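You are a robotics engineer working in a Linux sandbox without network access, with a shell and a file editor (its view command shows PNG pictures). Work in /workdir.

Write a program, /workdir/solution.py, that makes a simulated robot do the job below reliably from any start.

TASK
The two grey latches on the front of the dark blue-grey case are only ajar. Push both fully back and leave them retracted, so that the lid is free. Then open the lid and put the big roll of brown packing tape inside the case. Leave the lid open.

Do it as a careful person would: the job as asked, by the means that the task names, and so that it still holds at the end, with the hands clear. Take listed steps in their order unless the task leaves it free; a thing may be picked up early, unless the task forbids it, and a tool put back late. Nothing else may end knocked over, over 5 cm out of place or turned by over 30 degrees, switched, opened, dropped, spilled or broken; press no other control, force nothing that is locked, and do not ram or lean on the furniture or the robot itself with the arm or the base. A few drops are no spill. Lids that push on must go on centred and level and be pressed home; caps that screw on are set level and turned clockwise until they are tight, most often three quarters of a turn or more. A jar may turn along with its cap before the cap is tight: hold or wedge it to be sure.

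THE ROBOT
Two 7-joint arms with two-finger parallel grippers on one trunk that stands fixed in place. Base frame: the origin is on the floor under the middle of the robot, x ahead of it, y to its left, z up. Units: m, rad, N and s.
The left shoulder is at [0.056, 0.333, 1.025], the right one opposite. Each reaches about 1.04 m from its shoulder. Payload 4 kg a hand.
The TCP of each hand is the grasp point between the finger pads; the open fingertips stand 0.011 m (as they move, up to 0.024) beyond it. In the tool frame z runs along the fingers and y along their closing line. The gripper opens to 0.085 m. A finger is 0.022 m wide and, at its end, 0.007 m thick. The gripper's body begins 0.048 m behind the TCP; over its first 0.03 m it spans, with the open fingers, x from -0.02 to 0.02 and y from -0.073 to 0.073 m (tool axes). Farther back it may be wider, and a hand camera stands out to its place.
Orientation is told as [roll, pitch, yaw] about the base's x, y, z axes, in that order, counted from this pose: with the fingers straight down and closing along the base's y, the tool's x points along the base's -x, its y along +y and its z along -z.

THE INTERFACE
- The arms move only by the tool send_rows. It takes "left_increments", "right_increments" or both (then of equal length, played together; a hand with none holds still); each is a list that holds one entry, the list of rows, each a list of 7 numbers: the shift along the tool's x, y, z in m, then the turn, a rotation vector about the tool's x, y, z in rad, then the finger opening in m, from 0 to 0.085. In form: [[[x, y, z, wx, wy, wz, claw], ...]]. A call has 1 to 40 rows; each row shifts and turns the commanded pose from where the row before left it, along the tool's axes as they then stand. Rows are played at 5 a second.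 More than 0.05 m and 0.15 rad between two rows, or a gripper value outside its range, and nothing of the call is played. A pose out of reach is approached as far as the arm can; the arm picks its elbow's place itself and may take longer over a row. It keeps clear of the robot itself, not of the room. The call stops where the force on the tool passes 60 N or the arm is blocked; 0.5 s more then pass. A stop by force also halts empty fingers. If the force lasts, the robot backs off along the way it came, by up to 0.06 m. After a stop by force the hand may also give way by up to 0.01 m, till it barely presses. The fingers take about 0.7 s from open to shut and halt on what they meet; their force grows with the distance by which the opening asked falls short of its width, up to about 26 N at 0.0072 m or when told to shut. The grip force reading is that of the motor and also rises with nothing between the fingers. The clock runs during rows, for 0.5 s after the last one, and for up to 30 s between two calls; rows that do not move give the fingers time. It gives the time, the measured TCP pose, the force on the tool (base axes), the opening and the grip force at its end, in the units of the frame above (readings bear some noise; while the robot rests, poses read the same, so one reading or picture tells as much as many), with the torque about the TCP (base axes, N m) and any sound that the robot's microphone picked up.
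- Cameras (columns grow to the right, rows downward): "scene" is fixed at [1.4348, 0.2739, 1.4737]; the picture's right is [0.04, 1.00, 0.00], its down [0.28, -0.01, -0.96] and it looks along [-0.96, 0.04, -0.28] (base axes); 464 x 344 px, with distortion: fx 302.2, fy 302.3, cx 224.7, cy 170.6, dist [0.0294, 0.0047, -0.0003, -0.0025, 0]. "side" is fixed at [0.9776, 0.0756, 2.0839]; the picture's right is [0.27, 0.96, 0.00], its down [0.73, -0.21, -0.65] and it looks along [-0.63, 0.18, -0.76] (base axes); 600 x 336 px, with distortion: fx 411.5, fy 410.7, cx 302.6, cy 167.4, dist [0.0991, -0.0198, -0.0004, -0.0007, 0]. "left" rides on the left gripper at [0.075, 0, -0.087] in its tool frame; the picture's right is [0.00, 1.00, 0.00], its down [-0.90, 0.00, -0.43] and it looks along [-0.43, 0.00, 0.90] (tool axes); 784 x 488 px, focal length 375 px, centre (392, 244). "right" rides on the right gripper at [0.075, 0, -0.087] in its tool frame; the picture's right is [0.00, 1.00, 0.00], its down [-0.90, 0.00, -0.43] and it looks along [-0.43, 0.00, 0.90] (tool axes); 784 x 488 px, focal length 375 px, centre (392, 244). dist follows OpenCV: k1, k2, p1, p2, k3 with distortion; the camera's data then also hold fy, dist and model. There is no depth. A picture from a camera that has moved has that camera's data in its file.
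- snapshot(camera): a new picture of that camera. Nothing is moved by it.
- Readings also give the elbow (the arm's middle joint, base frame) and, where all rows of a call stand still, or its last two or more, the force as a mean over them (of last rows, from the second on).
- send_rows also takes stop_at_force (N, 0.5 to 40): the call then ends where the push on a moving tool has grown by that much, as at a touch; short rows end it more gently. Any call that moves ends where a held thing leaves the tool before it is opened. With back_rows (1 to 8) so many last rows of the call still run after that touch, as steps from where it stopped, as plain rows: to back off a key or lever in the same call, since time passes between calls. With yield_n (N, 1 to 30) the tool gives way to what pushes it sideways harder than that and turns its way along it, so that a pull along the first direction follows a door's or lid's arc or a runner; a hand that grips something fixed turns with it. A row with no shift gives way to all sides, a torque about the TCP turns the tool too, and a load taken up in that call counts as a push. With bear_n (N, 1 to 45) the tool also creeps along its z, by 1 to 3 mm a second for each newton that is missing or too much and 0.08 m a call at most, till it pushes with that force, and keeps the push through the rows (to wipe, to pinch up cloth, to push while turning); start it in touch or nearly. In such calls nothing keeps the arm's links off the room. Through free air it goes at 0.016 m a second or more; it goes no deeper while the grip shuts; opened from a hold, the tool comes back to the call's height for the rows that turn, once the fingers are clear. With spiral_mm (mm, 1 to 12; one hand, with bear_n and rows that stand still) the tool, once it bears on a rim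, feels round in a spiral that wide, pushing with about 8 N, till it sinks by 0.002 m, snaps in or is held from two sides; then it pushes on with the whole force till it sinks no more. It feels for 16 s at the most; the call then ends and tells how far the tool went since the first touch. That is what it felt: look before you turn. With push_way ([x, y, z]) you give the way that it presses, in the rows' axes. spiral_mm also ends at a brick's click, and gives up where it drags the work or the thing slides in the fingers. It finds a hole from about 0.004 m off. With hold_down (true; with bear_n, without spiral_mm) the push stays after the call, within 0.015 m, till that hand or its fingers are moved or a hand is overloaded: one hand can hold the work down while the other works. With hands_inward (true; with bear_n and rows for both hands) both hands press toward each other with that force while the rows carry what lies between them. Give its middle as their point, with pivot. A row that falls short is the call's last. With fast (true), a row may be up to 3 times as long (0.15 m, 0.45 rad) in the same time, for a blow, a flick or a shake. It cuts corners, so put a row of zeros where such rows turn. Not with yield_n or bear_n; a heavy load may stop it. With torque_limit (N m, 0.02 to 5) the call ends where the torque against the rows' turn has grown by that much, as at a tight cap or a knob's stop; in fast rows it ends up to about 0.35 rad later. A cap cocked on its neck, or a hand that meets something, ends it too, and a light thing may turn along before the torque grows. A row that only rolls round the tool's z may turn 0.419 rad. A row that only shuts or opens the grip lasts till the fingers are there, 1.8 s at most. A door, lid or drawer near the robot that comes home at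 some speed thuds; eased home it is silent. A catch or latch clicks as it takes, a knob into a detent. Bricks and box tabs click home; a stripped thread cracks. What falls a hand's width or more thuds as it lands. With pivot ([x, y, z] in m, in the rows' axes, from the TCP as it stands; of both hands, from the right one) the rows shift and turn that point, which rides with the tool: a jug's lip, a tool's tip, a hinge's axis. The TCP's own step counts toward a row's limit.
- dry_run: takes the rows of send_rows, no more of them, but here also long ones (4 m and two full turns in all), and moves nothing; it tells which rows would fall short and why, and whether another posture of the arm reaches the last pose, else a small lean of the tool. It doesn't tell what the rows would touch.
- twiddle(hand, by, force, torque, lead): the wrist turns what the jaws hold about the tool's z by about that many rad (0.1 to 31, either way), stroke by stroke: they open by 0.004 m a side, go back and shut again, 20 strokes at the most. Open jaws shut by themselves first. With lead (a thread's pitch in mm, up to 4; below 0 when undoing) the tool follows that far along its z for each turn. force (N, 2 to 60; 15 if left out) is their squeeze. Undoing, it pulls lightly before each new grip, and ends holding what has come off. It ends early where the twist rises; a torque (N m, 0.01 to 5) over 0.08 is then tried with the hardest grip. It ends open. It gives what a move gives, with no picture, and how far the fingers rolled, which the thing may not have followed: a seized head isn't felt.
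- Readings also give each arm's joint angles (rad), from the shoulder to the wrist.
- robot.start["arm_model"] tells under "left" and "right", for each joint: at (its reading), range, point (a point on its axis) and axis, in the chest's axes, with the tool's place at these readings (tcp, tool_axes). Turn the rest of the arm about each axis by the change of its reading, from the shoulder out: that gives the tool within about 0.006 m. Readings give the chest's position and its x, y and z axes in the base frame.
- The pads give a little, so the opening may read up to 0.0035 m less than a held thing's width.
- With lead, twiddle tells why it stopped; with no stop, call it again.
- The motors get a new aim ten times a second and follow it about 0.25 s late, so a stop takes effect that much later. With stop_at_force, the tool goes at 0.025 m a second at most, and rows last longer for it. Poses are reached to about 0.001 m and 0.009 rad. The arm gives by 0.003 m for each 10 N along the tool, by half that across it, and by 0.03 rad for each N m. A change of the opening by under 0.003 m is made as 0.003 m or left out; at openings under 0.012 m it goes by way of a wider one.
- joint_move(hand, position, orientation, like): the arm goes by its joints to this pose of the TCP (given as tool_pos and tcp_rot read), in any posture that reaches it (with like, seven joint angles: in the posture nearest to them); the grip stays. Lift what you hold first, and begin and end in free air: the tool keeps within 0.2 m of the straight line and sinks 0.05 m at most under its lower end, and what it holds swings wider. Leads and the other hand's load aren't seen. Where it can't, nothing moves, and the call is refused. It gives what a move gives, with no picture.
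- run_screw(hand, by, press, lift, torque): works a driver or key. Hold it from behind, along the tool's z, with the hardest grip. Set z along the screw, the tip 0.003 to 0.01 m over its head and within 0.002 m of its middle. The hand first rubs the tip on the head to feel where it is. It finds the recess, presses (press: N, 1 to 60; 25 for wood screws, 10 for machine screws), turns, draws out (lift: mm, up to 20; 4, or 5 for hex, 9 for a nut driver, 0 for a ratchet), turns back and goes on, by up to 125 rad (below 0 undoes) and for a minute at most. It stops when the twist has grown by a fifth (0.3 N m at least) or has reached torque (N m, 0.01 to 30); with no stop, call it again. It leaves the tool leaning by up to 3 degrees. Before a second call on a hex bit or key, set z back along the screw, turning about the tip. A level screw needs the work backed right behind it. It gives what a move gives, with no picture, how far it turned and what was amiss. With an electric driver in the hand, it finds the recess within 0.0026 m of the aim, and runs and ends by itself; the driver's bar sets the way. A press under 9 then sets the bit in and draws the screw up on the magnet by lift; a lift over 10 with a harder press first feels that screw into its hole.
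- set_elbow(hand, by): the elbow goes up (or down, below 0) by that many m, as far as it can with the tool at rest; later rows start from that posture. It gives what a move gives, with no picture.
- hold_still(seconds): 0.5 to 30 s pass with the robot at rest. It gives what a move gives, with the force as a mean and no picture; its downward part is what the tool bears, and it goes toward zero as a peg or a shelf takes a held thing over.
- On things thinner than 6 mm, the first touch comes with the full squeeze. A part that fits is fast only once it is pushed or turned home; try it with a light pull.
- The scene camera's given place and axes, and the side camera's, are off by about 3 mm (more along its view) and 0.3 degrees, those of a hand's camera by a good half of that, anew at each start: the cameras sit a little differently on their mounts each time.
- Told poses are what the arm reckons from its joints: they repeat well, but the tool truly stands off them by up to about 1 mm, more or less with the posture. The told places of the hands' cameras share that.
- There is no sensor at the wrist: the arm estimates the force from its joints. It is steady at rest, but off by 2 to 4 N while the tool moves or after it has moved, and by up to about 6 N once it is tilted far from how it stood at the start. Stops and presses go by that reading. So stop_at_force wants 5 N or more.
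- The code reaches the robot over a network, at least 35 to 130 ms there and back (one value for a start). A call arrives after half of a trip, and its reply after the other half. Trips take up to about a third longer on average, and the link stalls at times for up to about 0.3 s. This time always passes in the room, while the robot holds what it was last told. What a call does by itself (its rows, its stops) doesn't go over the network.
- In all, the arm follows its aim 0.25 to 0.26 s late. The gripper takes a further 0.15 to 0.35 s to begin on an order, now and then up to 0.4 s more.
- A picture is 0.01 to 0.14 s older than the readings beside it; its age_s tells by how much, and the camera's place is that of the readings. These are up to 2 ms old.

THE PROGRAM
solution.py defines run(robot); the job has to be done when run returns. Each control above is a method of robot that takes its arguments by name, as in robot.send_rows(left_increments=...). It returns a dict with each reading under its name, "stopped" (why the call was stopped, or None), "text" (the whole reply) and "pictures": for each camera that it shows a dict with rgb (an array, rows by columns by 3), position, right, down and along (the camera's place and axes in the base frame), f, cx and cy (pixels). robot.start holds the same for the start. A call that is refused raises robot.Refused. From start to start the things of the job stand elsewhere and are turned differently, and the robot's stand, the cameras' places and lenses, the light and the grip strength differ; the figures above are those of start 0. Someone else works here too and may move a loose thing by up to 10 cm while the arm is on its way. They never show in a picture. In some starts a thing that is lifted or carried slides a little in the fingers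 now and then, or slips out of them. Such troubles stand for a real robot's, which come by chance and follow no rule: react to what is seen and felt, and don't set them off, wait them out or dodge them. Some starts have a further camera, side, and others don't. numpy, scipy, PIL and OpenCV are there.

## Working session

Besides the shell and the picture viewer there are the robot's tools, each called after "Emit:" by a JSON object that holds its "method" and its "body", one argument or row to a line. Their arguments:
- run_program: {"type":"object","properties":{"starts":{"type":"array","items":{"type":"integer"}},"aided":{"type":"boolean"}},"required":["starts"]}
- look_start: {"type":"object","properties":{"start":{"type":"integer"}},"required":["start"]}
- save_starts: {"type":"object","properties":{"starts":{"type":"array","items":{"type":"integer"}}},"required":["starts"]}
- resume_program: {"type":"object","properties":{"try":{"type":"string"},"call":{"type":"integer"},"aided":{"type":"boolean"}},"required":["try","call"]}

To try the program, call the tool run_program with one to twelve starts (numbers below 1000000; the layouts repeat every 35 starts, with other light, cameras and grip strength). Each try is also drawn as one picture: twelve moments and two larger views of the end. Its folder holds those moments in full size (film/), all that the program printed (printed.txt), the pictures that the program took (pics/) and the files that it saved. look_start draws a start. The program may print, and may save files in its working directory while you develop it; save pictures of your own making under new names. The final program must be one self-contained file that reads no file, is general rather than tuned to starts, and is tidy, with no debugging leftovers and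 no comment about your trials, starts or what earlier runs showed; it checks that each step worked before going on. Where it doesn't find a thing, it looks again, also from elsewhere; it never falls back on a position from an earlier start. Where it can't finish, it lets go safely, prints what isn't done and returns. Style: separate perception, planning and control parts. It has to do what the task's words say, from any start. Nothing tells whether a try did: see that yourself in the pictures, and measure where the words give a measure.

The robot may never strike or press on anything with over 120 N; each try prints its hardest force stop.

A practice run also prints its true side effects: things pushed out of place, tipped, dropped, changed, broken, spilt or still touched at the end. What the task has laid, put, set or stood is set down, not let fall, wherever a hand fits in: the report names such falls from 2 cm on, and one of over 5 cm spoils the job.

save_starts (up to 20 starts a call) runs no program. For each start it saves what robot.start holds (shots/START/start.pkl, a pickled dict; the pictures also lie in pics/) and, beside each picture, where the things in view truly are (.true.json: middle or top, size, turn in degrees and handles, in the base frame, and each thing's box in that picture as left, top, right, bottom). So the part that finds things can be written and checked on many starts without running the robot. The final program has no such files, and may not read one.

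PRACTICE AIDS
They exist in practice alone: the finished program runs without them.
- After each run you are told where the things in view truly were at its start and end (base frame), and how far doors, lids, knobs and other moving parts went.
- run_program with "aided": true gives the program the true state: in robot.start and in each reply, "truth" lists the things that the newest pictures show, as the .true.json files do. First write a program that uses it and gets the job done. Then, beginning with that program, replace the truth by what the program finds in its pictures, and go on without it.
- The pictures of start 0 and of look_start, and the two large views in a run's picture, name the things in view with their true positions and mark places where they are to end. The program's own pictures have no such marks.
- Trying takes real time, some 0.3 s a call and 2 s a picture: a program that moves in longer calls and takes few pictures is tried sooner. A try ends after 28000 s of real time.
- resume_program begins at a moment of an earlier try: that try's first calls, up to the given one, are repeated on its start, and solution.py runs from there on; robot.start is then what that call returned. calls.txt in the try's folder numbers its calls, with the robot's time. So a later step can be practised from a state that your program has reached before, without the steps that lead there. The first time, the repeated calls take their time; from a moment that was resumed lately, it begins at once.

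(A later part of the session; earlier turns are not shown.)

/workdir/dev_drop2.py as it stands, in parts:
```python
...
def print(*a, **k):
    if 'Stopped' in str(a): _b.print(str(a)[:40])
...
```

```bash
cd /workdir; sed -n 1040,1540p solution.py
```

```text
def carry_way(case, roll, hold, entry, end, lean):
    """The waypoints that take the roll low along the front of the case, up and across to the entry, and down to the end."""
    x, y, z = case.to_local(roll.origin + 0.06 * Z_AXIS)
    out = case.to_base([x, min(y, FRONT_LANE_Y), z])
    below, before = (case.to_base([case.to_local(entry)[0], FRONT_LANE_Y, height]) for height in (z, entry[2]))
    if entry[2] < RIM_Z:
        below = before = out
    descent = (("over", entry, lean), ("lower", (entry + end) / 2 + 0.01 * Z_AXIS, 0.3 * lean),
               ("lower", end + 0.04 * Z_AXIS, 0.0), ("set", end - 0.012 * Z_AXIS, 0.0))
    return ([("carry", hold.at(out, float(roll.tilt > 0))), ("carry", hold.at(below, 1.0)), ("carry", hold.at(before, 1.0, lean))]
            + [(name, hold.at(middle, 1.0, leaned)) for name, middle, leaned in descent])


def draw_entry(case, end, lean, shoulder, rng):
    """A point just above the rim from which the roll can go down to the end, drawn toward the shoulder."""
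    nearest = np.clip(case.to_local(shoulder)[:2], -ROOM_INSIDE, ROOM_INSIDE)
    x, y = case.to_local(end)[:2] + (nearest - case.to_local(end)[:2]) * np.minimum(rng.uniform(0, 1.5, 2), 1)
    return case.to_base([x, y, RIM_Z + 0.03 + ROLL_HEIGHT / 2 + ROLL_OUTER * np.sin(lean)])


def carry_options(case, roll, shoulder, spots, clutter, rng, count=400):
    """Pinch the roll by its wall, carry it as level as the arm's reach allows, and set it down flat on one of the spots."""
    clutter = clutter[np.linalg.norm(clutter - roll.origin, axis=1) < 0.2]
    options = []
    for spot in spots[rng.integers(len(spots), size=count)]:
        end = spot + ROLL_HEIGHT / 2 * Z_AXIS
        inside = body_box().distance(case.to_local(end)) < 0
        tilt = np.radians(rng.choice((0, 0, 8, 16, 24) if inside else np.arange(0, 60, 8)))
        lean = np.radians(rng.choice((0, 0, 0, 10, 20, 30))) * inside
        entry = draw_entry(case, end, lean, shoulder, rng) if inside else end + 0.09 * Z_AXIS
        hold = draw_hold(roll, end, tilt, shoulder, rng)
        grasp = hold.at(roll.origin)
        fingers = grasp.p + finger_balls(GRIP_OPENING)[:, :3] @ grasp.R.T
        if fingers[:, 2].min() < TABLE_Z + 0.01:
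            continue
        slant = np.arccos(max(-grasp.R[2, 2], 0.0) - 1e-9)
        camera_beyond = grasp.R[:, 0] @ case.R[:, 0] * -near_side(case)
        cost = (tilt + slant + 4.0 * lean + 0.1 * np.linalg.norm(hold.spin) + 0.25 * max(camera_beyond, 0)
                + 1.5 * np.linalg.norm(case.to_local(end)[:2]) * inside
                + 4.0 * nearness(clutter, fingers[fingers[:, 2] < TABLE_Z + 0.045], 0.035))
        options.append(Option(cost, pick_way(roll, hold) + carry_way(case, roll, hold, entry, end, lean)))
    boxes = wall_boxes() + [lid_box(case.lid), FITTINGS]
    return options, itertools.repeat(Scene(case, boxes, GRIP_OPENING, TABLE_Z, finger_dip=0.04))


def spots_inside(case):
    return case.to_base([[x, y, CASE_FLOOR_Z] for x in np.linspace(-0.085, 0.085, 7) for y in np.linspace(-0.045, 0.045, 5)])


def spots_in_front(case, roll, clutter):
    """Bare spots on the table before the case to which the roll could be brought, the nearest to the case first."""
    spots = case.to_base([[x, y, TABLE_Z] for y in (-0.28, -0.33, -0.38, -0.43) for x in (0, -0.05, 0.05, -0.1, 0.1)])
    return [spot for spot in spots if not nearness(clutter, [spot], 0.1) and np.linalg.norm(spot - roll.origin) > 0.06]


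# ======================================================================================
# Control
# ======================================================================================

class Body:
    """The robot's arms and cameras, behind a few plain commands."""

    def __init__(self, robot):
        self.robot, self.reading = robot, robot.start
        self.arms = {hand: Arm(robot.start, hand) for hand in HANDS}
        self.fixed_cameras = [name for name in robot.start["pictures"] if name not in HANDS]
        self.mounts = {name: Mount(name in HANDS) for name in (*HANDS, *self.fixed_cameras)}
        self.aims = {hand: self.pose(hand) for hand in HANDS}
        self.openings = dict.fromkeys(HANDS, OPEN)

    def joints(self, hand):
        return np.asarray(self.reading[f"{hand}_joint angles"], float)

    def pose(self, hand):
        turn = Rotation.from_euler("xyz", self.reading[f"{hand}_tcp_rot"]).as_matrix()
        return Pose(np.asarray(self.reading[f"{hand}_tool_pos"], float), turn @ TOOL_DOWN)

    def width(self, hand):
        return self.reading[f"{hand}_width"]

    def send(self, hand, rows, **options):
        """Play the rows; whether all of them were played in full."""
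        for first in range(0, len(rows), 40):
            self.reading = self.robot.send_rows(**{f"{hand}_increments": [rows[first:first + 40]]}, **options)
            if self.reading["stopped"] or "out of reach" in self.reading["text"]:
                self.aims[hand] = self.pose(hand)
                return False
        return True

    def follow(self, hand, poses, step=0.035, turn=0.1, **options):
        """Go straight from pose to pose, in rows of at most this step (m) and turn (rad)."""
        rows = []
        for pose in poses:
            at = self.aims[hand]
            spin = Rotation.from_matrix(at.R.T @ pose.R).as_rotvec()
            count = int(np.ceil(max(np.linalg.norm(pose.p - at.p) / step, np.linalg.norm(spin) / turn, 1)))
            for i in range(count):
                axes = at.R @ rotation(spin, i / count)
                rows.append(np.r_[(pose.p - at.p) @ axes / count, spin / count, self.openings[hand]].tolist())
            self.aims[hand] = pose
        return self.send(hand, rows, **options)

    def grip(self, hand, opening):
        if opening != self.openings[hand]:
            self.openings[hand] = opening
            self.send(hand, [[0.0] * 6 + [opening]] * 3)

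    def take_posture(self, hand, q):
        """Go there by the joints; whether the arm arrived."""
        pose = self.arms[hand].pose(q)
        angles = Rotation.from_matrix(pose.R @ TOOL_DOWN).as_euler("xyz")
        try:
            self.reading = self.robot.joint_move(hand=hand, position=pose.p.tolist(), orientation=angles.tolist(), like=q.tolist())
        except self.robot.Refused:
            return False
        self.aims[hand] = self.pose(hand)
        return not self.reading["stopped"] and np.abs(self.joints(hand) - q).max() < 0.5

    def view(self, camera, picture=None):
        """A picture (a new one, if none is given) with the robot's own arms marked as hidden."""
        view = View(picture or self.robot.snapshot(camera=camera)["pictures"][camera], self.mounts[camera])
        for hand, arm in self.arms.items():
            fingers = finger_balls(self.width(hand))
            if hand == camera:
                pose, balls = self.pose(hand), np.vstack([fingers, HAND_BALLS[:5]])
                view.hide(pose.p + balls[:, :3] @ pose.R.T, balls[:, 3] + 0.002)
            else:
                centres, radii = arm.balls(self.joints(hand), np.vstack([HAND_BALLS, fingers]))
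                view.hide(centres, radii + 0.008)
        view.balance()
        return view

    def fixed_views(self):
        return [self.view(camera) for camera in self.fixed_cameras]


class Trip:
    """A route under way. It knows how far along the tool is, so that it can go back as well as on."""

    def __init__(self, body, route):
        self.body, self.hand = body, route.hand
        self.names, self.poses = map(list, zip(*route.option.way))
        self.place = 0

    def correct(self, planned, found, names=None):
        """Move waypoints (all, if none are named) along with a thing that is not quite where it was planned for."""
        R = found.R @ planned.R.T
        for i, pose in enumerate(self.poses):
            if names is None or self.names[i] in names:
                self.poses[i] = Pose(found.origin + R @ (pose.p - planned.origin), R @ pose.R)

    def to(self, name, **options):
        """Go on, or back, to the last waypoint of this name; whether the tool got there unhindered."""
        goal = len(self.names) - 1 - self.names[::-1].index(name)
        way = 1 if goal >= self.place else -1
        order = [i for i in range(len(self.poses))[::way] if way * self.place < way * i <= way * goal] or [goal]
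        corners = [self.body.aims[self.hand].p] + [self.poses[i].p for i in order]
        arrived = self.body.follow(self.hand, [self.poses[i] for i in order], **options)
        if arrived:
            self.place = goal
        else:
            gaps = [segment_distance(self.body.pose(self.hand).p, a, b) for a, b in zip(corners, corners[1:])]
            self.place = order[np.argmin(gaps)] - way / 2
        return arrived


def other(hand):
    return HANDS[1 - HANDS.index(hand)]


class Pilot:
    """Chooses routes and brings an arm to their start, with the other arm parked out of the way."""

    def __init__(self, body, rng):
        self.body, self.rng = body, rng

    def capsules(self, hand, q=None):
        return self.body.arms[hand].capsules(self.body.joints(hand) if q is None else q)

    def parking(self, hand, case):
        """The posture in which the arm waits."""
        arm, q = self.body.arms[hand], self.body.joints(hand)
        routes = rank_routes(arm, q, [], *park_options(case, arm), least_gap=0.02)
        return routes[0].start if routes else q

    def travel(self, hand, q, case):
        """Take the arm through free air to this posture, by a detour if the first way fails."""
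        for attempt in range(4):
            scene = free_air(case, self.body.width(hand))
            hops = plan_transit(self.body.arms[hand], self.body.joints(hand), q, scene,
                                self.capsules(other(hand)), self.rng, detour=attempt > 0)
            if hops and all(self.body.take_posture(hand, hop) for hop in hops):
                return True
        return False

    def park(self, hand, case):
        q = self.parking(hand, case)
        there = np.linalg.norm(self.body.arms[hand].pose(q).p - self.body.pose(hand).p) < 0.03
        return there or self.travel(hand, q, case)

    def park_both(self, case):
        waiting = [hand for hand in HANDS if not self.park(hand, case)]
        return all([self.park(hand, case) for hand in waiting])

    def routes(self, make, case, hands=HANDS, rounds=1, least_gap=0.008):
        """The feasible routes among the options that make(arm) draws, best first; it draws on while there are none."""
        parked = {hand: self.capsules(other(hand), self.parking(other(hand), case)) for hand in hands}
        found = []
        for drawn in range(4 * rounds):
            if found and drawn >= rounds:
                break
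            gap = least_gap if drawn < 2 * rounds else least_gap / 2
            for hand in hands:
                arm = self.body.arms[hand]
                found += rank_routes(arm, self.body.joints(hand), parked[hand], *make(arm), gap)
        return sorted(found, key=lambda route: route.cost)

    def begin(self, routes, case, opening=OPEN):
        """The trip along the best of the routes whose start can be reached, or None."""
        for route in routes[:6]:
            if self.park(other(route.hand), case) or self.park_both(case):
                self.body.grip(route.hand, opening)
                trip = Trip(self.body, route)
                if self.travel(route.hand, route.start, case) and trip.to("ready"):
                    return trip
        return None


# ======================================================================================
# The task
# ======================================================================================

TRIES = 4
CASE_LIKELY, CASE_SURE = 0.2, 0.4
LATCH_RETRACTED, LATCH_RAISED = np.radians(72), np.radians(62)
LID_OPEN = np.radians(85)
LEAST_WALL, MOST_WALL = 0.012, 0.028
AWKWARD_COST = 2.5


class Job:
    def __init__(self, robot):
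        self.rng = np.random.default_rng(0)
        self.body = Body(robot)
        self.pilot = Pilot(self.body, self.rng)
        self.case = None
        self.case_views = [self.body.view(*item) for item in robot.start["pictures"].items()]

    # ---- looking

    def look(self, target, distance, bearings, elevations, hands=HANDS):
        """A view of the target from a hand's camera, or None if no arm can bring it there."""
        routes = self.pilot.routes(lambda arm: look_options(self.case, target, distance, bearings, elevations, self.rng),
                                   self.case, hands, least_gap=0.03)
        trip = self.pilot.begin(routes, self.case)
        return trip and self.body.view(trip.hand)

    def look_down(self, target, distance=0.52):
        bearing = bearing_of(np.zeros(3), target)
        return self.look(target, distance, (bearing - 1.5, bearing + 1.5), (0.8, 1.5))

    def look_across(self, target):
        bearing = bearing_of(np.zeros(3), target)
        return self.look(target, 0.65, (bearing - 0.9, bearing + 0.9), (0.45, 0.95))

    def look_at_front(self):
        bearing = self.case.yaw - np.pi / 2 + 0.45 * near_side(self.case)
        return self.look(self.case.to_base([0, -0.1, 1.03]), 0.45, (bearing - 0.55, bearing + 0.55), (0.35, 0.85))

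    def ever_wider(self, views, look, targets):
        """Sets of pictures to search: these, then new ones with the arms parked, then a look at each of the targets."""
        yield views
        self.pilot.park_both(self.case)
        yield self.body.fixed_views()
        yield from ([view] for view in map(look, targets) if view)

    # ---- the case

    def find_case(self):
        """Search the table for the case, and tell its front by the latches."""
        targets = [0.85 * heading(bearing) + RIM_Z * Z_AXIS for bearing in np.radians([0, 35, -35, 70, -70, 105, -105])]
        for views in self.ever_wider(self.case_views, self.look_across, targets):
            sureness, case = best_case(views, search_case(views), 0.024)
            closer = self.look_across(case.origin + RIM_Z * Z_AXIS) if CASE_LIKELY < sureness < CASE_SURE else None
            if closer:
                views = views + [closer]
                sureness, case = best_case(views, places_around(case, 0.03, 3) + search_case(views), 0.024)
            if sureness < CASE_SURE:
                continue
            sureness, roll = best_roll(views, case, table_spots(case), 0.0)
            in_front = roll.origin if sureness > ROLL_SEEN else np.zeros(3)
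            sides = [case, replace(case, yaw=case.yaw + np.pi)]
            for self.case in sorted(sides, key=lambda side: side.to_local(in_front)[1]):
                self.case_views = list(views)
                if self.measure_case():
                    return
            self.case = None
        raise Unfinished("the case was not found")

    def measure_case(self):
        """Measure the case from nearby; whether a latch shows where the front is taken to be."""
        view = self.look_at_front()
        if not view:
            return False
        self.refine_case(view, (0.03, 0.02, 0.01, 0.005, 0.003))
        return any(latch_angle(view, self.case, x) is not None for x in LATCH_XS)

    def refine_case(self, view, reaches=(0.006, 0.004, 0.003)):
        self.case_views.append(view)
        self.case = fit_edges(self.case_views, self.case, case_outline, reaches, calibrate=True)

    def follow_case(self, views):
        """Take the lid's angle and, if it has been moved, the case's place from new pictures; whether it has been."""
        known = replace(self.case, lid=lid_angle(views, self.case))
        sureness = case_evidence(views, known)
        if sureness < CASE_SURE + 0.12:
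            guesses = [replace(place, lid=lid) for place in places_around(known, 0.09, 5) for lid in (0.0, LID_STOP)]
            better, case = best_case(views, guesses, 0.032)
            if better > max(sureness + 0.08, CASE_SURE) and np.linalg.norm(case.origin - known.origin) > 0.008:
                self.case, self.case_views = case, list(views)
                return True
        if known.lid != self.case.lid:
            self.case, self.case_views = known, list(views)
        return False

    def measure_case_anew(self):
        """After a step that failed: forget the earlier pictures, since the case may have slid."""
        self.case_views = self.body.fixed_views()
        self.follow_case(self.case_views)
        self.measure_case()

    # ---- the latches

    def retract_latches(self, xs=LATCH_XS):
        for x in xs:
            self.repeat(lambda: self.push_latch(x), "a latch is not pushed fully back")

    def repeat(self, step, complaint):
        for _ in range(TRIES):
            if step():
                return
            self.measure_case_anew()
        raise Unfinished(complaint)

    def push_latch(self, x):
        """Push the latch at x back, unless it is; whether it is seen retracted afterwards."""
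        planned = self.case
        trip = self.pilot.begin(self.pilot.routes(lambda arm: latch_options(planned, x), planned), planned, 0.0)
        if not trip:
            return False
        view = self.body.view(trip.hand)
        if self.follow_case([view] + self.body.fixed_views()):
            return False
        self.refine_case(view)
        angle = latch_angle(view, self.case, x)
        if angle is not None and angle < LATCH_RETRACTED:
            trip.correct(planned, self.case)
            if not (trip.to("above") and trip.to("push", step=0.004) and trip.to("leave")):
                trip.to("ready")
            angle = latch_angle(self.body.view(trip.hand), self.case, x)
        return angle is not None and angle >= LATCH_RETRACTED

    # ---- the lid

    def open_lid(self):
        self.repeat(self.lift_lid, "the lid is not open")

    def lift_lid(self):
        """Swing the lid over to its stop, unless it is open; whether it is seen open afterwards."""
        if self.case.lid < LID_OPEN:
            routes = self.pilot.routes(lambda arm: lid_options(self.case, self.rng), self.case, rounds=3)
            trip = self.pilot.begin(routes, self.case)
            if not trip or self.follow_case([self.body.view(trip.hand)] + self.body.fixed_views()):
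                return False
            swung_over = trip.to("near") and trip.to("hook", step=0.005) and trip.to("swing", step=0.012, turn=0.05)
            trip.to("leave" if swung_over else "ready", step=0.012, turn=0.05)
            self.follow_case([self.body.view(trip.hand)] + self.body.fixed_views())
        return self.case.lid >= LID_OPEN

    # ---- the roll

    def stow_roll(self):
        views = []
        for _ in range(3 * TRIES):
            roll, views = self.find_roll(views)
            if roll is None:
                return
            views = self.move_roll(roll, clutter(views, self.case, roll))
        raise Unfinished("the roll is not in the case")

    def find_roll(self, views):
        """The roll on the table, or None if it is in the case, and the pictures that show it."""
        places = [(0, 0), (0, -0.4), (-0.35, -0.2), (0.35, -0.2), (0, -0.8), (0, 0.35)]
        targets = self.case.to_base([[x, y, TABLE_Z] for x, y in places])
        for views in self.ever_wider(views + self.body.fixed_views(), self.look_down, targets):
            if roll_is_inside(views, self.case):
                return None, views
            sureness, roll = find_roll(views, self.case)
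            if sureness > ROLL_SURE and not roll.tilt:
                return roll, views
            closer = self.look_down(roll.origin, 0.4) if sureness > ROLL_LIKELY else None
            if closer:
                sureness, roll = find_roll([closer], self.case, near=roll)
                if sureness > ROLL_SEEN:
                    return roll, views + [closer]
        raise Unfinished("the roll was not found")

    def carry_routes(self, roll, spots, clutter, rounds):
        return self.pilot.routes(lambda arm: carry_options(self.case, roll, arm.shoulder, np.array(spots), clutter, self.rng),
                                 self.case, rounds=rounds)

    def routes_for(self, roll, clutter):
        """Routes that bring the roll into the case or, where no arm can well do that in one go, nearer to it."""
        direct = self.carry_routes(roll, spots_inside(self.case), clutter, 3)
        far = body_box().distance(self.case.to_local(roll.origin)) > 0.22
        if direct and not (far and direct[0].cost > AWKWARD_COST):
            return direct
        spots, nearer = spots_in_front(self.case, roll, clutter), []
        while spots and not nearer:
            nearer, spots = self.carry_routes(roll, spots[:5], clutter, 1), spots[5:]
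        return nearer or direct

    def move_roll(self, roll, clutter):
        """Pick the roll up and carry it along the best route. Gives the last picture that the hand took of it at rest."""
        trip = self.pilot.begin(self.routes_for(roll, clutter), self.case, GRIP_OPENING)
        if not trip:
            raise Unfinished("the roll is out of reach")
        if not self.pick_up(trip, roll):
            self.body.grip(trip.hand, GRIP_OPENING)
            trip.to("ready")
            view = self.body.view(trip.hand)
            trip.to("aloft")
            return [view]
        return self.carry(trip)

    def holds_roll(self, hand):
        return self.body.width(hand) > LEAST_WALL

    def line_up(self, trip, roll):
        """Aim the trip at the roll as the hand sees it. Gives that roll, or None if it needs a new plan."""
        sureness, seen = find_roll([self.body.view(trip.hand)], self.case, near=roll)
        if sureness < ROLL_SEEN or np.linalg.norm(seen.origin - roll.origin) > 0.018 or abs(seen.axis @ roll.axis) < 0.95:
            return None
        aimed = replace(roll, x=seen.x, y=seen.y)
        trip.correct(roll, aimed, ("aloft", "ready", "near", "grasp", "lift"))
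        return aimed

    def pick_up(self, trip, roll):
        """Close in on the roll by sight and pinch its wall; whether the fingers hold it."""
        roll = self.line_up(trip, roll)
        if not (roll and trip.to("near") and self.line_up(trip, roll) and trip.to("near")
                and trip.to("grasp", step=0.005, stop_at_force=15)):
            return False
        self.body.grip(trip.hand, 0.0)
        return LEAST_WALL < self.body.width(trip.hand) < MOST_WALL

    def carry(self, trip):
        """Carry the roll and set it down; where the way is barred, put it back where it was."""
        hand, pace = trip.hand, dict(step=0.025, turn=0.08)
        arrived = (trip.to("lift", step=0.01) and trip.to("over", **pace) and self.holds_roll(hand)
                   and not self.follow_case(self.body.fixed_views()) and trip.to("lower", **pace))
        if not self.holds_roll(hand):
            self.body.grip(hand, GRIP_OPENING)
            trip.to("over", **pace)
            return [self.body.view(hand)]
        if arrived:
            trip.to("set", step=0.003, stop_at_force=8)
        else:
            trip.to("lift", **pace)
            trip.to("grasp", step=0.003, stop_at_force=8)
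        self.body.grip(hand, RELEASE_OPENING)
        trip.to("lower" if arrived else "near", **pace)
        view = self.body.view(hand)
        trip.to("over" if arrived else "aloft", **pace)
        return [view]

    # ---- the end

    def look_over(self):
        """See that the lid and the latches still stand as they were left, and set them right if not."""
        view = self.look_at_front()
        self.follow_case(([view] if view else []) + self.body.fixed_views())
        angles = {x: view and latch_angle(view, self.case, x) for x in LATCH_XS}
        self.retract_latches([x for x, angle in angles.items() if angle is not None and angle < LATCH_RAISED])
        self.open_lid()


def run(robot):
    """Do the steps in their order. Each checks its own result, and lets go and draws back before it gives up."""
    job = Job(robot)
    steps = {"find the case": job.find_case, "retract both latches": job.retract_latches, "open the lid": job.open_lid,
             "put the roll inside": job.stow_roll, "leave the latches retracted and the lid open": job.look_over}
    try:
        for name in list(steps):
            steps[name]()
            del steps[name]
        print("Done: both latches are retracted, the lid is open and the roll is in the case.")
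    except (Unfinished, robot.Refused) as trouble:
        print(f"Stopped: {trouble}. Not done: {'; '.join(steps)}.")
    job.pilot.park_both(job.case)
```

View /workdir/runs/038_start2100/film.png

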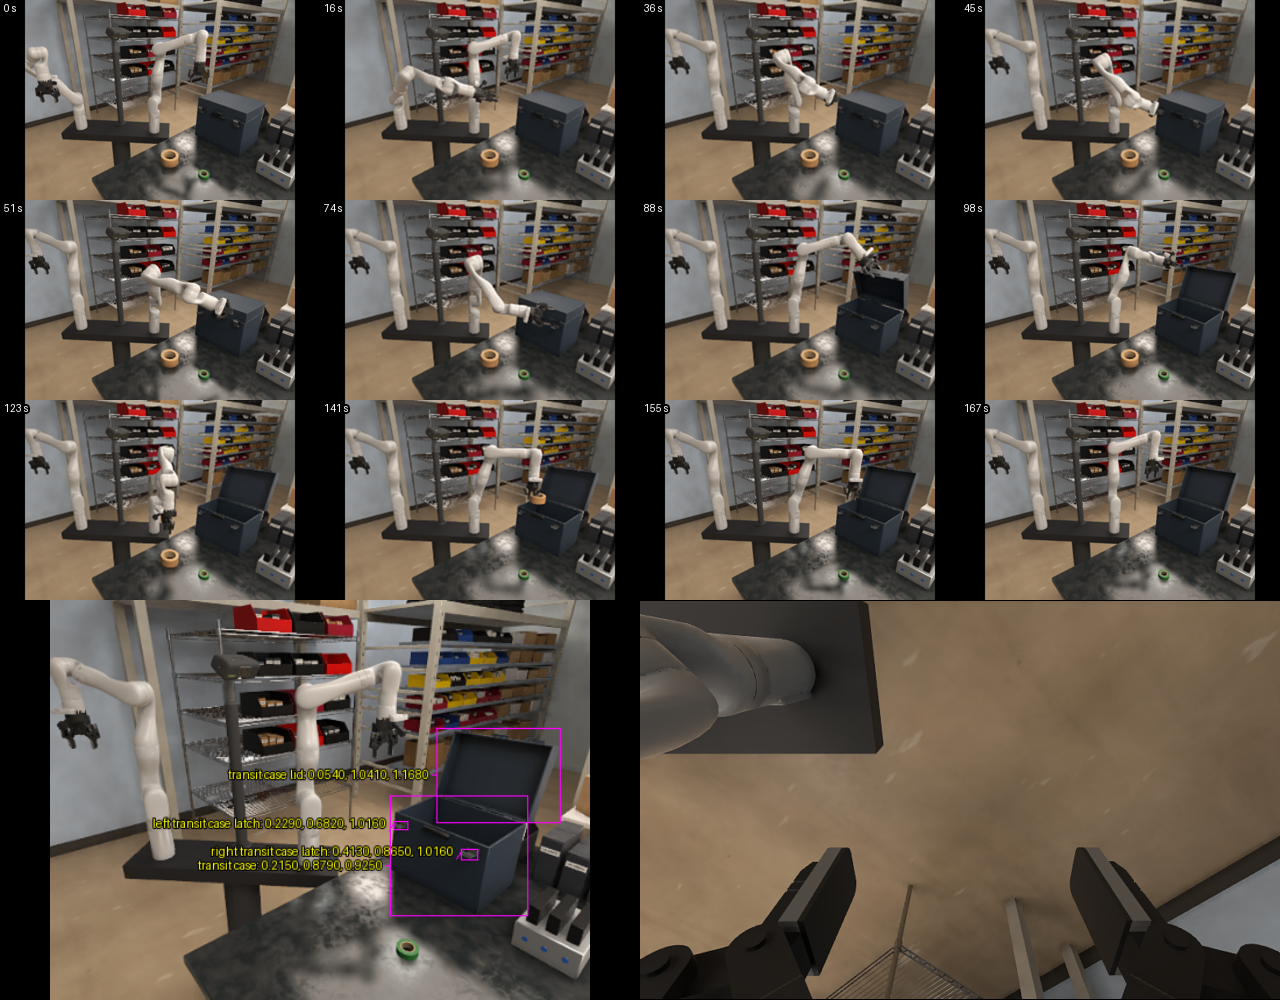

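```bash
cd /workdir; ls runs/038_start2100/pics/*.png; tail -25 runs/038_start2100/calls.txt; cat build.sh; ls src
```

```text
runs/038_start2100/pics/000_left.png
runs/038_start2100/pics/000_right.png
runs/038_start2100/pics/000_scene.png
runs/038_start2100/pics/000_side.png
runs/038_start2100/pics/007_right.png
runs/038_start2100/pics/019_left.png
runs/038_start2100/pics/020_scene.png
runs/038_start2100/pics/021_side.png
runs/038_start2100/pics/026_left.png
runs/038_start2100/pics/030_left.png
runs/038_start2100/pics/031_scene.png
runs/038_start2100/pics/032_side.png
runs/038_start2100/pics/037_left.png
runs/038_start2100/pics/044_left.png
runs/038_start2100/pics/045_scene.png
runs/038_start2100/pics/046_side.png
runs/038_start2100/pics/054_left.png
runs/038_start2100/pics/055_scene.png
runs/038_start2100/pics/056_side.png
runs/038_start2100/pics/057_scene.png
runs/038_start2100/pics/058_side.png
runs/038_start2100/pics/066_left.png
runs/038_start2100/pics/068_left.png
runs/038_start2100/pics/076_scene.png
runs/038_start2100/pics/077_side.png
runs/038_start2100/pics/083_left.png
runs/038_start2100/pics/085_scene.png
runs/038_start2100/pics/086_side.png
runs/038_start2100/pics/090_left.png
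runs/038_start2100/pics/091_scene.png
runs/038_start2100/pics/092_side.png
52 124.0 s snapshot
53 125.4 s send_rows
54 125.5 s snapshot
55 126.5 s send_rows
56 129.5 s send_rows
57 131.3 s send_rows
58 132.5 s send_rows
59 140.6 s send_rows
60 140.7 s snapshot
61 140.9 s snapshot
62 144.0 s send_rows
63 148.0 s send_rows
64 149.8 s send_rows
65 151.0 s send_rows
66 151.1 s snapshot
67 154.7 s send_rows
68 154.8 s snapshot
69 154.9 s snapshot
70 157.3 s send_rows
71 161.4 s joint_move
72 162.2 s send_rows
73 162.3 s snapshot
74 162.4 s snapshot
75 162.6 s snapshot
76 166.8 s joint_move
#!/bin/bash
cd /workdir; cat src/[a-z]*.py $1 > solution.py; python3 -c "import ast;ast.parse(open('solution.py').read())"; wc -l solution.py
a_head.py
b_cam.py
c_case.py
d_roll.py
e_arm.py
f_plan.py
g_opts.py
h_ctl.py
i_job.py
```

View /workdir/runs/038_start2100/pics/083_left.png

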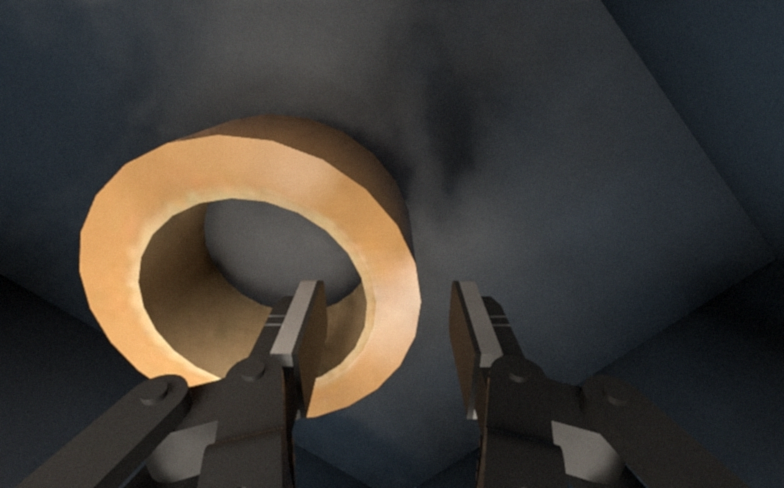

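```bash
cd /workdir; for f in src/*.py; do echo "== $f"; head -3 $f | cat -A | cut -c1-80; echo ...; tail -3 $f | cat -A | cut -c1-80; done
```

```text
== src/a_head.py
"""Retract both latches of the transit case, open its lid and put the roll of ta
$
Parts: geometry, perception, planning, control, and the task that ties them toge
...
class Unfinished(Exception):$
    """A step could not be done."""$
$
== src/b_cam.py
$
# ==============================================================================
# Perception$
...
            grey = self.log[(depth > np.median(depth[self.hidden])) & (self.rgb.
            if len(grey) > 50:$
                self.log -= np.median(grey - grey.mean(1, keepdims=True), 0)$
== src/c_case.py
$
def visible_edges(view, case, boxes, spacing):$
    """The points on the edges of these boxes of the case that the view shows, a
...
$
def lid_angle(views, case):$
    return max(np.linspace(0, LID_STOP, 8), key=lambda a: outline_score(views, r
== src/d_roll.py
$
$
ROLL_LIKELY, ROLL_SEEN, ROLL_SURE = 0.45, 0.55, 0.78$
...
        past_roll = np.linalg.norm(np.cross(unit(spots - view.position), roll.or
        busy |= seen & ((green - np.maximum(red, blue) > 0.15) | (past_roll & (v
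    return spots[busy]$
== src/e_arm.py
$
# ==============================================================================
# Planning$
...
        return [(self.shoulder * [1, 1, 0], self.shoulder, 0.06), (points[1], po
                (points[3], points[5], 0.065), (points[5], tcp - 0.03 * R[:, 2],
$
== src/f_plan.py
$
def finger_balls(opening):$
    return np.array([[0, s * (opening / 2 + out), z, r] for s in (-1, 1)$
...
    middle = (q0 + q1) / 2$
    return short_hops(arm, q0, middle) + short_hops(arm, middle, q1)$
$
== src/g_opts.py
$
def camera_pose(eye, target, spin):$
    """The tool pose that puts its camera at eye with the target above the finge
...
    """Bare spots on the table before the case to which the roll could be brough
    spots = case.to_base([[x, y, TABLE_Z] for y in (-0.28, -0.33, -0.38, -0.43) 
    return [spot for spot in spots if not nearness(clutter, [spot], 0.1) and np.
== src/h_ctl.py
$
$
# ==============================================================================
...
                if self.travel(route.hand, route.start, case) and trip.to("ready
                    return trip$
        return None$
== src/i_job.py
$
$
# ==============================================================================
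...
    except (Unfinished, robot.Refused) as trouble:$
        print(f"Stopped: {trouble}. Not done: {'; '.join(steps)}.")$
    job.pilot.park_both(job.case)$
```

```bash
cd /workdir; echo >> src/b_cam.py; echo >> src/d_roll.py; ./build.sh; diff solution.py solution_final_a.py; python3 - <<'E'
import ast
a=ast.dump(ast.parse(open('solution.py').read())); b=ast.dump(ast.parse(open('solution_final_a.py').read())); print(a==b)
E
cp solution.py solution_final_b.py
```

```text
1542 solution.py
305d304
< 
630d628
< 
True
```

Emit:
{"method": "run_program", "body": {
  "starts": [2101,2104,2107,2110,2113,2116,2119,2122,2125,2128,2131,2134]
}}

```text
start 2101: the program ran to its end; ended at 178 s after 87 calls; force stops 0; side effects: none; picture: runs/039_start2101/film.png
truly, at the start (base frame, m): left transit case latch middle [0.555, -0.091, 1.035], turned to 25.0 degrees (shut 0.0, open 80.0); right transit case latch middle [0.729, -0.284, 1.035], turned to 25.0 degrees (shut 0.0, open 80.0); transit case lid middle [0.755, -0.086, 1.102], turned to -0.0 degrees (shut 0.0, open 105.0); packing tape roll middle [0.431, -0.476, 0.824], turned 97.0 degrees; transit case middle [0.75, -0.091, 0.925], turned -48.0 degrees
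truly, at the end (base frame, m): left transit case latch middle [0.553, -0.093, 1.016], turned to 80.0 degrees (shut 0.0, open 80.0); right transit case latch middle [0.727, -0.287, 1.016], turned to 80.0 degrees (shut 0.0, open 80.0); transit case lid middle [0.92, 0.062, 1.168], turned to 105.0 degrees (shut 0.0, open 105.0); packing tape roll middle [0.788, -0.089, 0.832], turned 167.0 degrees; transit case middle [0.75, -0.09, 0.925], turned -48.0 degrees
truly, parts that move: left transit case latch turns from 0 (shut) to 80 (open) degrees: 25 at the start, 25 to 80 on the way, 80 at the end; right transit case latch turns from 0 (shut) to 80 (open) degrees: 25 at the start, 25 to 80 on the way, 80 at the end; transit case lid turns from 0 (shut) to 105 (open) degrees: -0 at the start, -0 to 105 on the way, 105 at the end
Done: both latches are retracted, the lid is open and the roll is in the case.

start 2104: the program ran to its end; ended at 222 s after 115 calls; force stops 0; side effects: none; picture: runs/039_start2104/film.png
truly, at the start (base frame, m): left transit case latch middle [0.337, 0.576, 1.035], turned to 25.0 degrees (shut 0.0, open 80.0); right transit case latch middle [0.52, 0.759, 1.035], turned to 25.0 degrees (shut 0.0, open 80.0); transit case lid middle [0.321, 0.775, 1.102], turned to -0.0 degrees (shut 0.0, open 105.0); packing tape roll middle [0.53, 0.546, 0.824], turned 98.0 degrees; transit case middle [0.326, 0.77, 0.925], turned 45.0 degrees
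truly, at the end (base frame, m): left transit case latch middle [0.338, 0.572, 1.016], turned to 80.0 degrees (shut 0.0, open 80.0); right transit case latch middle [0.522, 0.756, 1.016], turned to 80.0 degrees (shut 0.0, open 80.0); transit case lid middle [0.164, 0.931, 1.168], turned to 105.0 degrees (shut 0.0, open 105.0); packing tape roll middle [0.265, 0.751, 0.832], turned 119.0 degrees; transit case middle [0.325, 0.769, 0.925], turned 45.0 degrees
truly, parts that move: left transit case latch turns from 0 (shut) to 80 (open) degrees: 25 at the start, 25 to 80 on the way, 80 at the end; right transit case latch turns from 0 (shut) to 80 (open) degrees: 25 at the start, 25 to 80 on the way, 80 at the end; transit case lid turns from 0 (shut) to 105 (open) degrees: -0 at the start, -0 to 105 on the way, 105 at the end
Done: both latches are retracted, the lid is open and the roll is in the case.

start 2107: the program ran to its end; ended at 162 s after 82 calls; force stops 0; side effects: none; picture: runs/039_start2107/film.png
truly, at the start (base frame, m): left transit case latch middle [0.201, 0.6, 1.035], turned to 25.0 degrees (shut 0.0, open 80.0); right transit case latch middle [0.385, 0.784, 1.035], turned to 25.0 degrees (shut 0.0, open 80.0); transit case lid middle [0.185, 0.799, 1.102], turned to -0.0 degrees (shut 0.0, open 105.0); packing tape roll middle [0.473, 0.354, 0.824], turned 69.0 degrees; transit case middle [0.19, 0.794, 0.925], turned 45.0 degrees
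truly, at the end (base frame, m): left transit case latch middle [0.203, 0.596, 1.016], turned to 80.0 degrees (shut 0.0, open 80.0); right transit case latch middle [0.387, 0.78, 1.016], turned to 80.0 degrees (shut 0.0, open 80.0); transit case lid middle [0.028, 0.955, 1.168], turned to 105.0 degrees (shut 0.0, open 105.0); packing tape roll middle [0.187, 0.8, 0.832], turned 114.0 degrees; transit case middle [0.19, 0.794, 0.925], turned 45.0 degrees
truly, parts that move: left transit case latch turns from 0 (shut) to 80 (open) degrees: 25 at the start, 25 to 80 on the way, 80 at the end; right transit case latch turns from 0 (shut) to 80 (open) degrees: 25 at the start, 25 to 80 on the way, 80 at the end; transit case lid turns from 0 (shut) to 105 (open) degrees: -0 at the start, -0 to 105 on the way, 105 at the end
Done: both latches are retracted, the lid is open and the roll is in the case.

start 2110: the program ran to its end; ended at 161 s after 79 calls; force stops 0; side effects: none; picture: runs/039_start2110/film.png
truly, at the start (base frame, m): left transit case latch middle [0.308, 0.551, 1.035], turned to 25.0 degrees (shut 0.0, open 80.0); right transit case latch middle [0.497, 0.73, 1.035], turned to 25.0 degrees (shut 0.0, open 80.0); transit case lid middle [0.298, 0.751, 1.102], turned to -0.0 degrees (shut 0.0, open 105.0); packing tape roll middle [0.375, 0.411, 0.824], turned -146.0 degrees; transit case middle [0.303, 0.746, 0.925], turned 43.0 degrees
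truly, at the end (base frame, m): left transit case latch middle [0.31, 0.548, 1.016], turned to 80.0 degrees (shut 0.0, open 80.0); right transit case latch middle [0.499, 0.726, 1.016], turned to 80.0 degrees (shut 0.0, open 80.0); transit case lid middle [0.146, 0.911, 1.168], turned to 105.0 degrees (shut 0.0, open 105.0); packing tape roll middle [0.303, 0.788, 0.832], turned -126.0 degrees; transit case middle [0.302, 0.745, 0.925], turned 43.0 degrees
truly, parts that move: left transit case latch turns from 0 (shut) to 80 (open) degrees: 25 at the start, 25 to 80 on the way, 80 at the end; right transit case latch turns from 0 (shut) to 80 (open) degrees: 25 at the start, 25 to 80 on the way, 80 at the end; transit case lid turns from 0 (shut) to 105 (open) degrees: -0 at the start, -0 to 105 on the way, 105 at the end
Done: both latches are retracted, the lid is open and the roll is in the case.

start 2113: the program ran to its end; ended at 161 s after 76 calls; force stops 0; side effects: none; picture: runs/039_start2113/film.png
truly, at the start (base frame, m): left transit case latch middle [0.595, 0.226, 1.035], turned to 25.0 degrees (shut 0.0, open 80.0); right transit case latch middle [0.855, 0.226, 1.035], turned to 25.0 degrees (shut 0.0, open 80.0); transit case lid middle [0.725, 0.378, 1.102], turned to -0.0 degrees (shut 0.0, open 105.0); packing tape roll middle [0.556, 0.03, 0.824], turned 80.0 degrees; transit case middle [0.725, 0.371, 0.925], turned 0.0 degrees
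truly, at the end (base frame, m): left transit case latch middle [0.595, 0.223, 1.016], turned to 80.0 degrees (shut 0.0, open 80.0); right transit case latch middle [0.855, 0.223, 1.016], turned to 80.0 degrees (shut 0.0, open 80.0); transit case lid middle [0.724, 0.6, 1.168], turned to 105.0 degrees (shut 0.0, open 105.0); packing tape roll middle [0.753, 0.4, 0.832], turned 95.0 degrees; transit case middle [0.725, 0.372, 0.925], turned 0.0 degrees
truly, parts that move: left transit case latch turns from 0 (shut) to 80 (open) degrees: 25 at the start, 25 to 80 on the way, 80 at the end; right transit case latch turns from 0 (shut) to 80 (open) degrees: 25 at the start, 25 to 80 on the way, 80 at the end; transit case lid turns from 0 (shut) to 105 (open) degrees: -0 at the start, -0 to 105 on the way, 105 at the end
Done: both latches are retracted, the lid is open and the roll is in the case.

start 2116: the program ran to its end; ended at 150 s after 74 calls; force stops 0; side effects: none; picture: runs/039_start2116/film.png
truly, at the start (base frame, m): left transit case latch middle [0.525, -0.268, 1.035], turned to 25.0 degrees (shut 0.0, open 80.0); right transit case latch middle [0.709, -0.452, 1.035], turned to 25.0 degrees (shut 0.0, open 80.0); transit case lid middle [0.725, -0.252, 1.102], turned to -0.0 degrees (shut 0.0, open 105.0); packing tape roll middle [0.594, -0.543, 0.824], turned 33.0 degrees; transit case middle [0.72, -0.257, 0.925], turned -45.0 degrees
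truly, at the end (base frame, m): left transit case latch middle [0.523, -0.27, 1.016], turned to 80.0 degrees (shut 0.0, open 80.0); right transit case latch middle [0.707, -0.454, 1.016], turned to 80.0 degrees (shut 0.0, open 80.0); transit case lid middle [0.881, -0.095, 1.168], turned to 105.0 degrees (shut 0.0, open 105.0); packing tape roll middle [0.761, -0.257, 0.832], turned 90.0 degrees; transit case middle [0.72, -0.257, 0.925], turned -45.0 degrees
truly, parts that move: left transit case latch turns from 0 (shut) to 80 (open) degrees: 25 at the start, 25 to 80 on the way, 80 at the end; right transit case latch turns from 0 (shut) to 80 (open) degrees: 25 at the start, 25 to 80 on the way, 80 at the end; transit case lid turns from 0 (shut) to 105 (open) degrees: -0 at the start, -0 to 105 on the way, 105 at the end
Done: both latches are retracted, the lid is open and the roll is in the case.

start 2119: the program ran to its end; ended at 145 s after 75 calls; force stops 0; side effects: none; picture: runs/039_start2119/film.png
truly, at the start (base frame, m): left transit case latch middle [0.531, -0.203, 1.035], turned to 25.0 degrees (shut 0.0, open 80.0); right transit case latch middle [0.715, -0.387, 1.035], turned to 25.0 degrees (shut 0.0, open 80.0); transit case lid middle [0.73, -0.187, 1.102], turned to -0.0 degrees (shut 0.0, open 105.0); packing tape roll middle [0.651, -0.424, 0.824], turned 42.0 degrees; transit case middle [0.726, -0.192, 0.925], turned -45.0 degrees; insulating tape middle [0.512, -0.583, 0.809], turned -45.0 degrees
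truly, at the end (base frame, m): left transit case latch middle [0.529, -0.205, 1.016], turned to 80.0 degrees (shut 0.0, open 80.0); right transit case latch middle [0.713, -0.389, 1.016], turned to 80.0 degrees (shut 0.0, open 80.0); transit case lid middle [0.887, -0.03, 1.168], turned to 105.0 degrees (shut 0.0, open 105.0); packing tape roll middle [0.702, -0.096, 0.832], turned 73.0 degrees; transit case middle [0.726, -0.192, 0.925], turned -45.0 degrees
truly, parts that move: left transit case latch turns from 0 (shut) to 80 (open) degrees: 25 at the start, 25 to 80 on the way, 80 at the end; right transit case latch turns from 0 (shut) to 80 (open) degrees: 25 at the start, 25 to 80 on the way, 80 at the end; transit case lid turns from 0 (shut) to 105 (open) degrees: -0 at the start, -0 to 105 on the way, 105 at the end
Done: both latches are retracted, the lid is open and the roll is in the case.

start 2122: the program ran to its end; ended at 195 s after 98 calls; force stops 0; side effects: none; picture: runs/039_start2122/film.png
truly, at the start (base frame, m): left transit case latch middle [0.555, -0.221, 1.035], turned to 25.0 degrees (shut 0.0, open 80.0); right transit case latch middle [0.729, -0.414, 1.035], turned to 25.0 degrees (shut 0.0, open 80.0); transit case lid middle [0.754, -0.216, 1.102], turned to -0.0 degrees (shut 0.0, open 105.0); packing tape roll middle [0.31, -0.507, 0.824], turned 101.0 degrees; transit case middle [0.75, -0.22, 0.925], turned -48.0 degrees
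truly, at the end (base frame, m): left transit case latch middle [0.552, -0.224, 1.016], turned to 80.0 degrees (shut 0.0, open 80.0); right transit case latch middle [0.727, -0.416, 1.016], turned to 80.0 degrees (shut 0.0, open 80.0); transit case lid middle [0.918, -0.067, 1.168], turned to 105.0 degrees (shut 0.0, open 105.0); packing tape roll middle [0.772, -0.166, 0.832], turned 127.0 degrees; transit case middle [0.75, -0.22, 0.925], turned -48.0 degrees
truly, parts that move: left transit case latch turns from 0 (shut) to 80 (open) degrees: 25 at the start, 25 to 80 on the way, 80 at the end; right transit case latch turns from 0 (shut) to 80 (open) degrees: 25 at the start, 25 to 80 on the way, 80 at the end; transit case lid turns from 0 (shut) to 105 (open) degrees: -0 at the start, -0 to 105 on the way, 105 at the end
Done: both latches are retracted, the lid is open and the roll is in the case.

start 2125: the program ran to its end; ended at 160 s after 75 calls; force stops 0; side effects: none; picture: runs/039_start2125/film.png
truly, at the start (base frame, m): left transit case latch middle [0.518, -0.324, 1.035], turned to 25.0 degrees (shut 0.0, open 80.0); right transit case latch middle [0.702, -0.508, 1.035], turned to 25.0 degrees (shut 0.0, open 80.0); transit case lid middle [0.717, -0.308, 1.102], turned to -0.0 degrees (shut 0.0, open 105.0); packing tape roll middle [0.398, -0.366, 0.824], turned 106.0 degrees; transit case middle [0.712, -0.313, 0.925], turned -45.0 degrees
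truly, at the end (base frame, m): left transit case latch middle [0.515, -0.326, 1.016], turned to 80.0 degrees (shut 0.0, open 80.0); right transit case latch middle [0.699, -0.51, 1.016], turned to 80.0 degrees (shut 0.0, open 80.0); transit case lid middle [0.873, -0.151, 1.168], turned to 105.0 degrees (shut 0.0, open 105.0); packing tape roll middle [0.751, -0.279, 0.832], turned 62.0 degrees; transit case middle [0.712, -0.313, 0.925], turned -45.0 degrees
truly, parts that move: left transit case latch turns from 0 (shut) to 80 (open) degrees: 25 at the start, 25 to 80 on the way, 80 at the end; right transit case latch turns from 0 (shut) to 80 (open) degrees: 25 at the start, 25 to 80 on the way, 80 at the end; transit case lid turns from 0 (shut) to 105 (open) degrees: -0 at the start, -0 to 105 on the way, 105 at the end
Done: both latches are retracted, the lid is open and the roll is in the case.

start 2128: the program ran to its end; ended at 164 s after 84 calls; force stops 0; side effects: none; picture: runs/039_start2128/film.png
truly, at the start (base frame, m): left transit case latch middle [0.555, -0.408, 1.035], turned to 25.0 degrees (shut 0.0, open 80.0); right transit case latch middle [0.726, -0.604, 1.035], turned to 25.0 degrees (shut 0.0, open 80.0); transit case lid middle [0.755, -0.406, 1.102], turned to -0.0 degrees (shut 0.0, open 105.0); packing tape roll middle [0.367, -0.665, 0.824], turned -148.0 degrees; transit case middle [0.75, -0.41, 0.925], turned -49.0 degrees
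truly, at the end (base frame, m): left transit case latch middle [0.553, -0.41, 1.016], turned to 80.0 degrees (shut 0.0, open 80.0); right transit case latch middle [0.724, -0.606, 1.016], turned to 80.0 degrees (shut 0.0, open 80.0); transit case lid middle [0.922, -0.26, 1.168], turned to 105.0 degrees (shut 0.0, open 105.0); packing tape roll middle [0.828, -0.456, 0.832], turned -112.0 degrees; transit case middle [0.75, -0.41, 0.925], turned -49.0 degrees
truly, parts that move: left transit case latch turns from 0 (shut) to 80 (open) degrees: 25 at the start, 25 to 80 on the way, 80 at the end; right transit case latch turns from 0 (shut) to 80 (open) degrees: 25 at the start, 25 to 80 on the way, 80 at the end; transit case lid turns from 0 (shut) to 105 (open) degrees: -0 at the start, -0 to 105 on the way, 105 at the end
Done: both latches are retracted, the lid is open and the roll is in the case.

start 2131: the program ran to its end; ended at 159 s after 78 calls; force stops 0; side effects: none; picture: runs/039_start2131/film.png
truly, at the start (base frame, m): left transit case latch middle [0.386, 0.532, 1.035], turned to 25.0 degrees (shut 0.0, open 80.0); right transit case latch middle [0.549, 0.734, 1.035], turned to 25.0 degrees (shut 0.0, open 80.0); transit case lid middle [0.349, 0.728, 1.102], turned to -0.0 degrees (shut 0.0, open 105.0); packing tape roll middle [0.771, 0.32, 0.824], turned -47.0 degrees; transit case middle [0.354, 0.724, 0.925], turned 51.0 degrees; parts carton middle [0.147, 0.885, 0.862], turned 135.0 degrees
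truly, at the end (base frame, m): left transit case latch middle [0.389, 0.53, 1.016], turned to 80.0 degrees (shut 0.0, open 80.0); right transit case latch middle [0.547, 0.736, 1.016], turned to 80.0 degrees (shut 0.0, open 80.0); transit case lid middle [0.169, 0.862, 1.168], turned to 105.0 degrees (shut 0.0, open 105.0); packing tape roll middle [0.352, 0.767, 0.832], turned -13.0 degrees; transit case middle [0.35, 0.723, 0.925], turned 53.0 degrees
truly, parts that move: left transit case latch turns from 0 (shut) to 80 (open) degrees: 25 at the start, 25 to 80 on the way, 80 at the end; right transit case latch turns from 0 (shut) to 80 (open) degrees: 25 at the start, 25 to 80 on the way, 80 at the end; transit case lid turns from 0 (shut) to 105 (open) degrees: -0 at the start, -0 to 105 on the way, 105 at the end
Done: both latches are retracted, the lid is open and the roll is in the case.

start 2134: the program ran to its end; ended at 177 s after 85 calls; force stops 0; side effects: none; picture: runs/039_start2134/film.png
truly, at the start (base frame, m): left transit case latch middle [0.528, -0.411, 1.035], turned to 25.0 degrees (shut 0.0, open 80.0); right transit case latch middle [0.711, -0.595, 1.035], turned to 25.0 degrees (shut 0.0, open 80.0); transit case lid middle [0.727, -0.396, 1.102], turned to -0.0 degrees (shut 0.0, open 105.0); packing tape roll middle [0.371, -0.59, 0.824], turned 18.0 degrees; transit case middle [0.722, -0.401, 0.925], turned -45.0 degrees
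truly, at the end (base frame, m): left transit case latch middle [0.525, -0.414, 1.016], turned to 80.0 degrees (shut 0.0, open 80.0); right transit case latch middle [0.709, -0.598, 1.016], turned to 80.0 degrees (shut 0.0, open 80.0); transit case lid middle [0.883, -0.239, 1.168], turned to 105.0 degrees (shut 0.0, open 105.0); packing tape roll middle [0.764, -0.398, 0.832], turned 20.0 degrees; transit case middle [0.722, -0.4, 0.925], turned -45.0 degrees
truly, parts that move: left transit case latch turns from 0 (shut) to 80 (open) degrees: 25 at the start, 25 to 80 on the way, 80 at the end; right transit case latch turns from 0 (shut) to 80 (open) degrees: 25 at the start, 25 to 80 on the way, 80 at the end; transit case lid turns from 0 (shut) to 105 (open) degrees: -0 at the start, -0 to 105 on the way, 105 at the end
Done: both latches are retracted, the lid is open and the roll is in the case.
```

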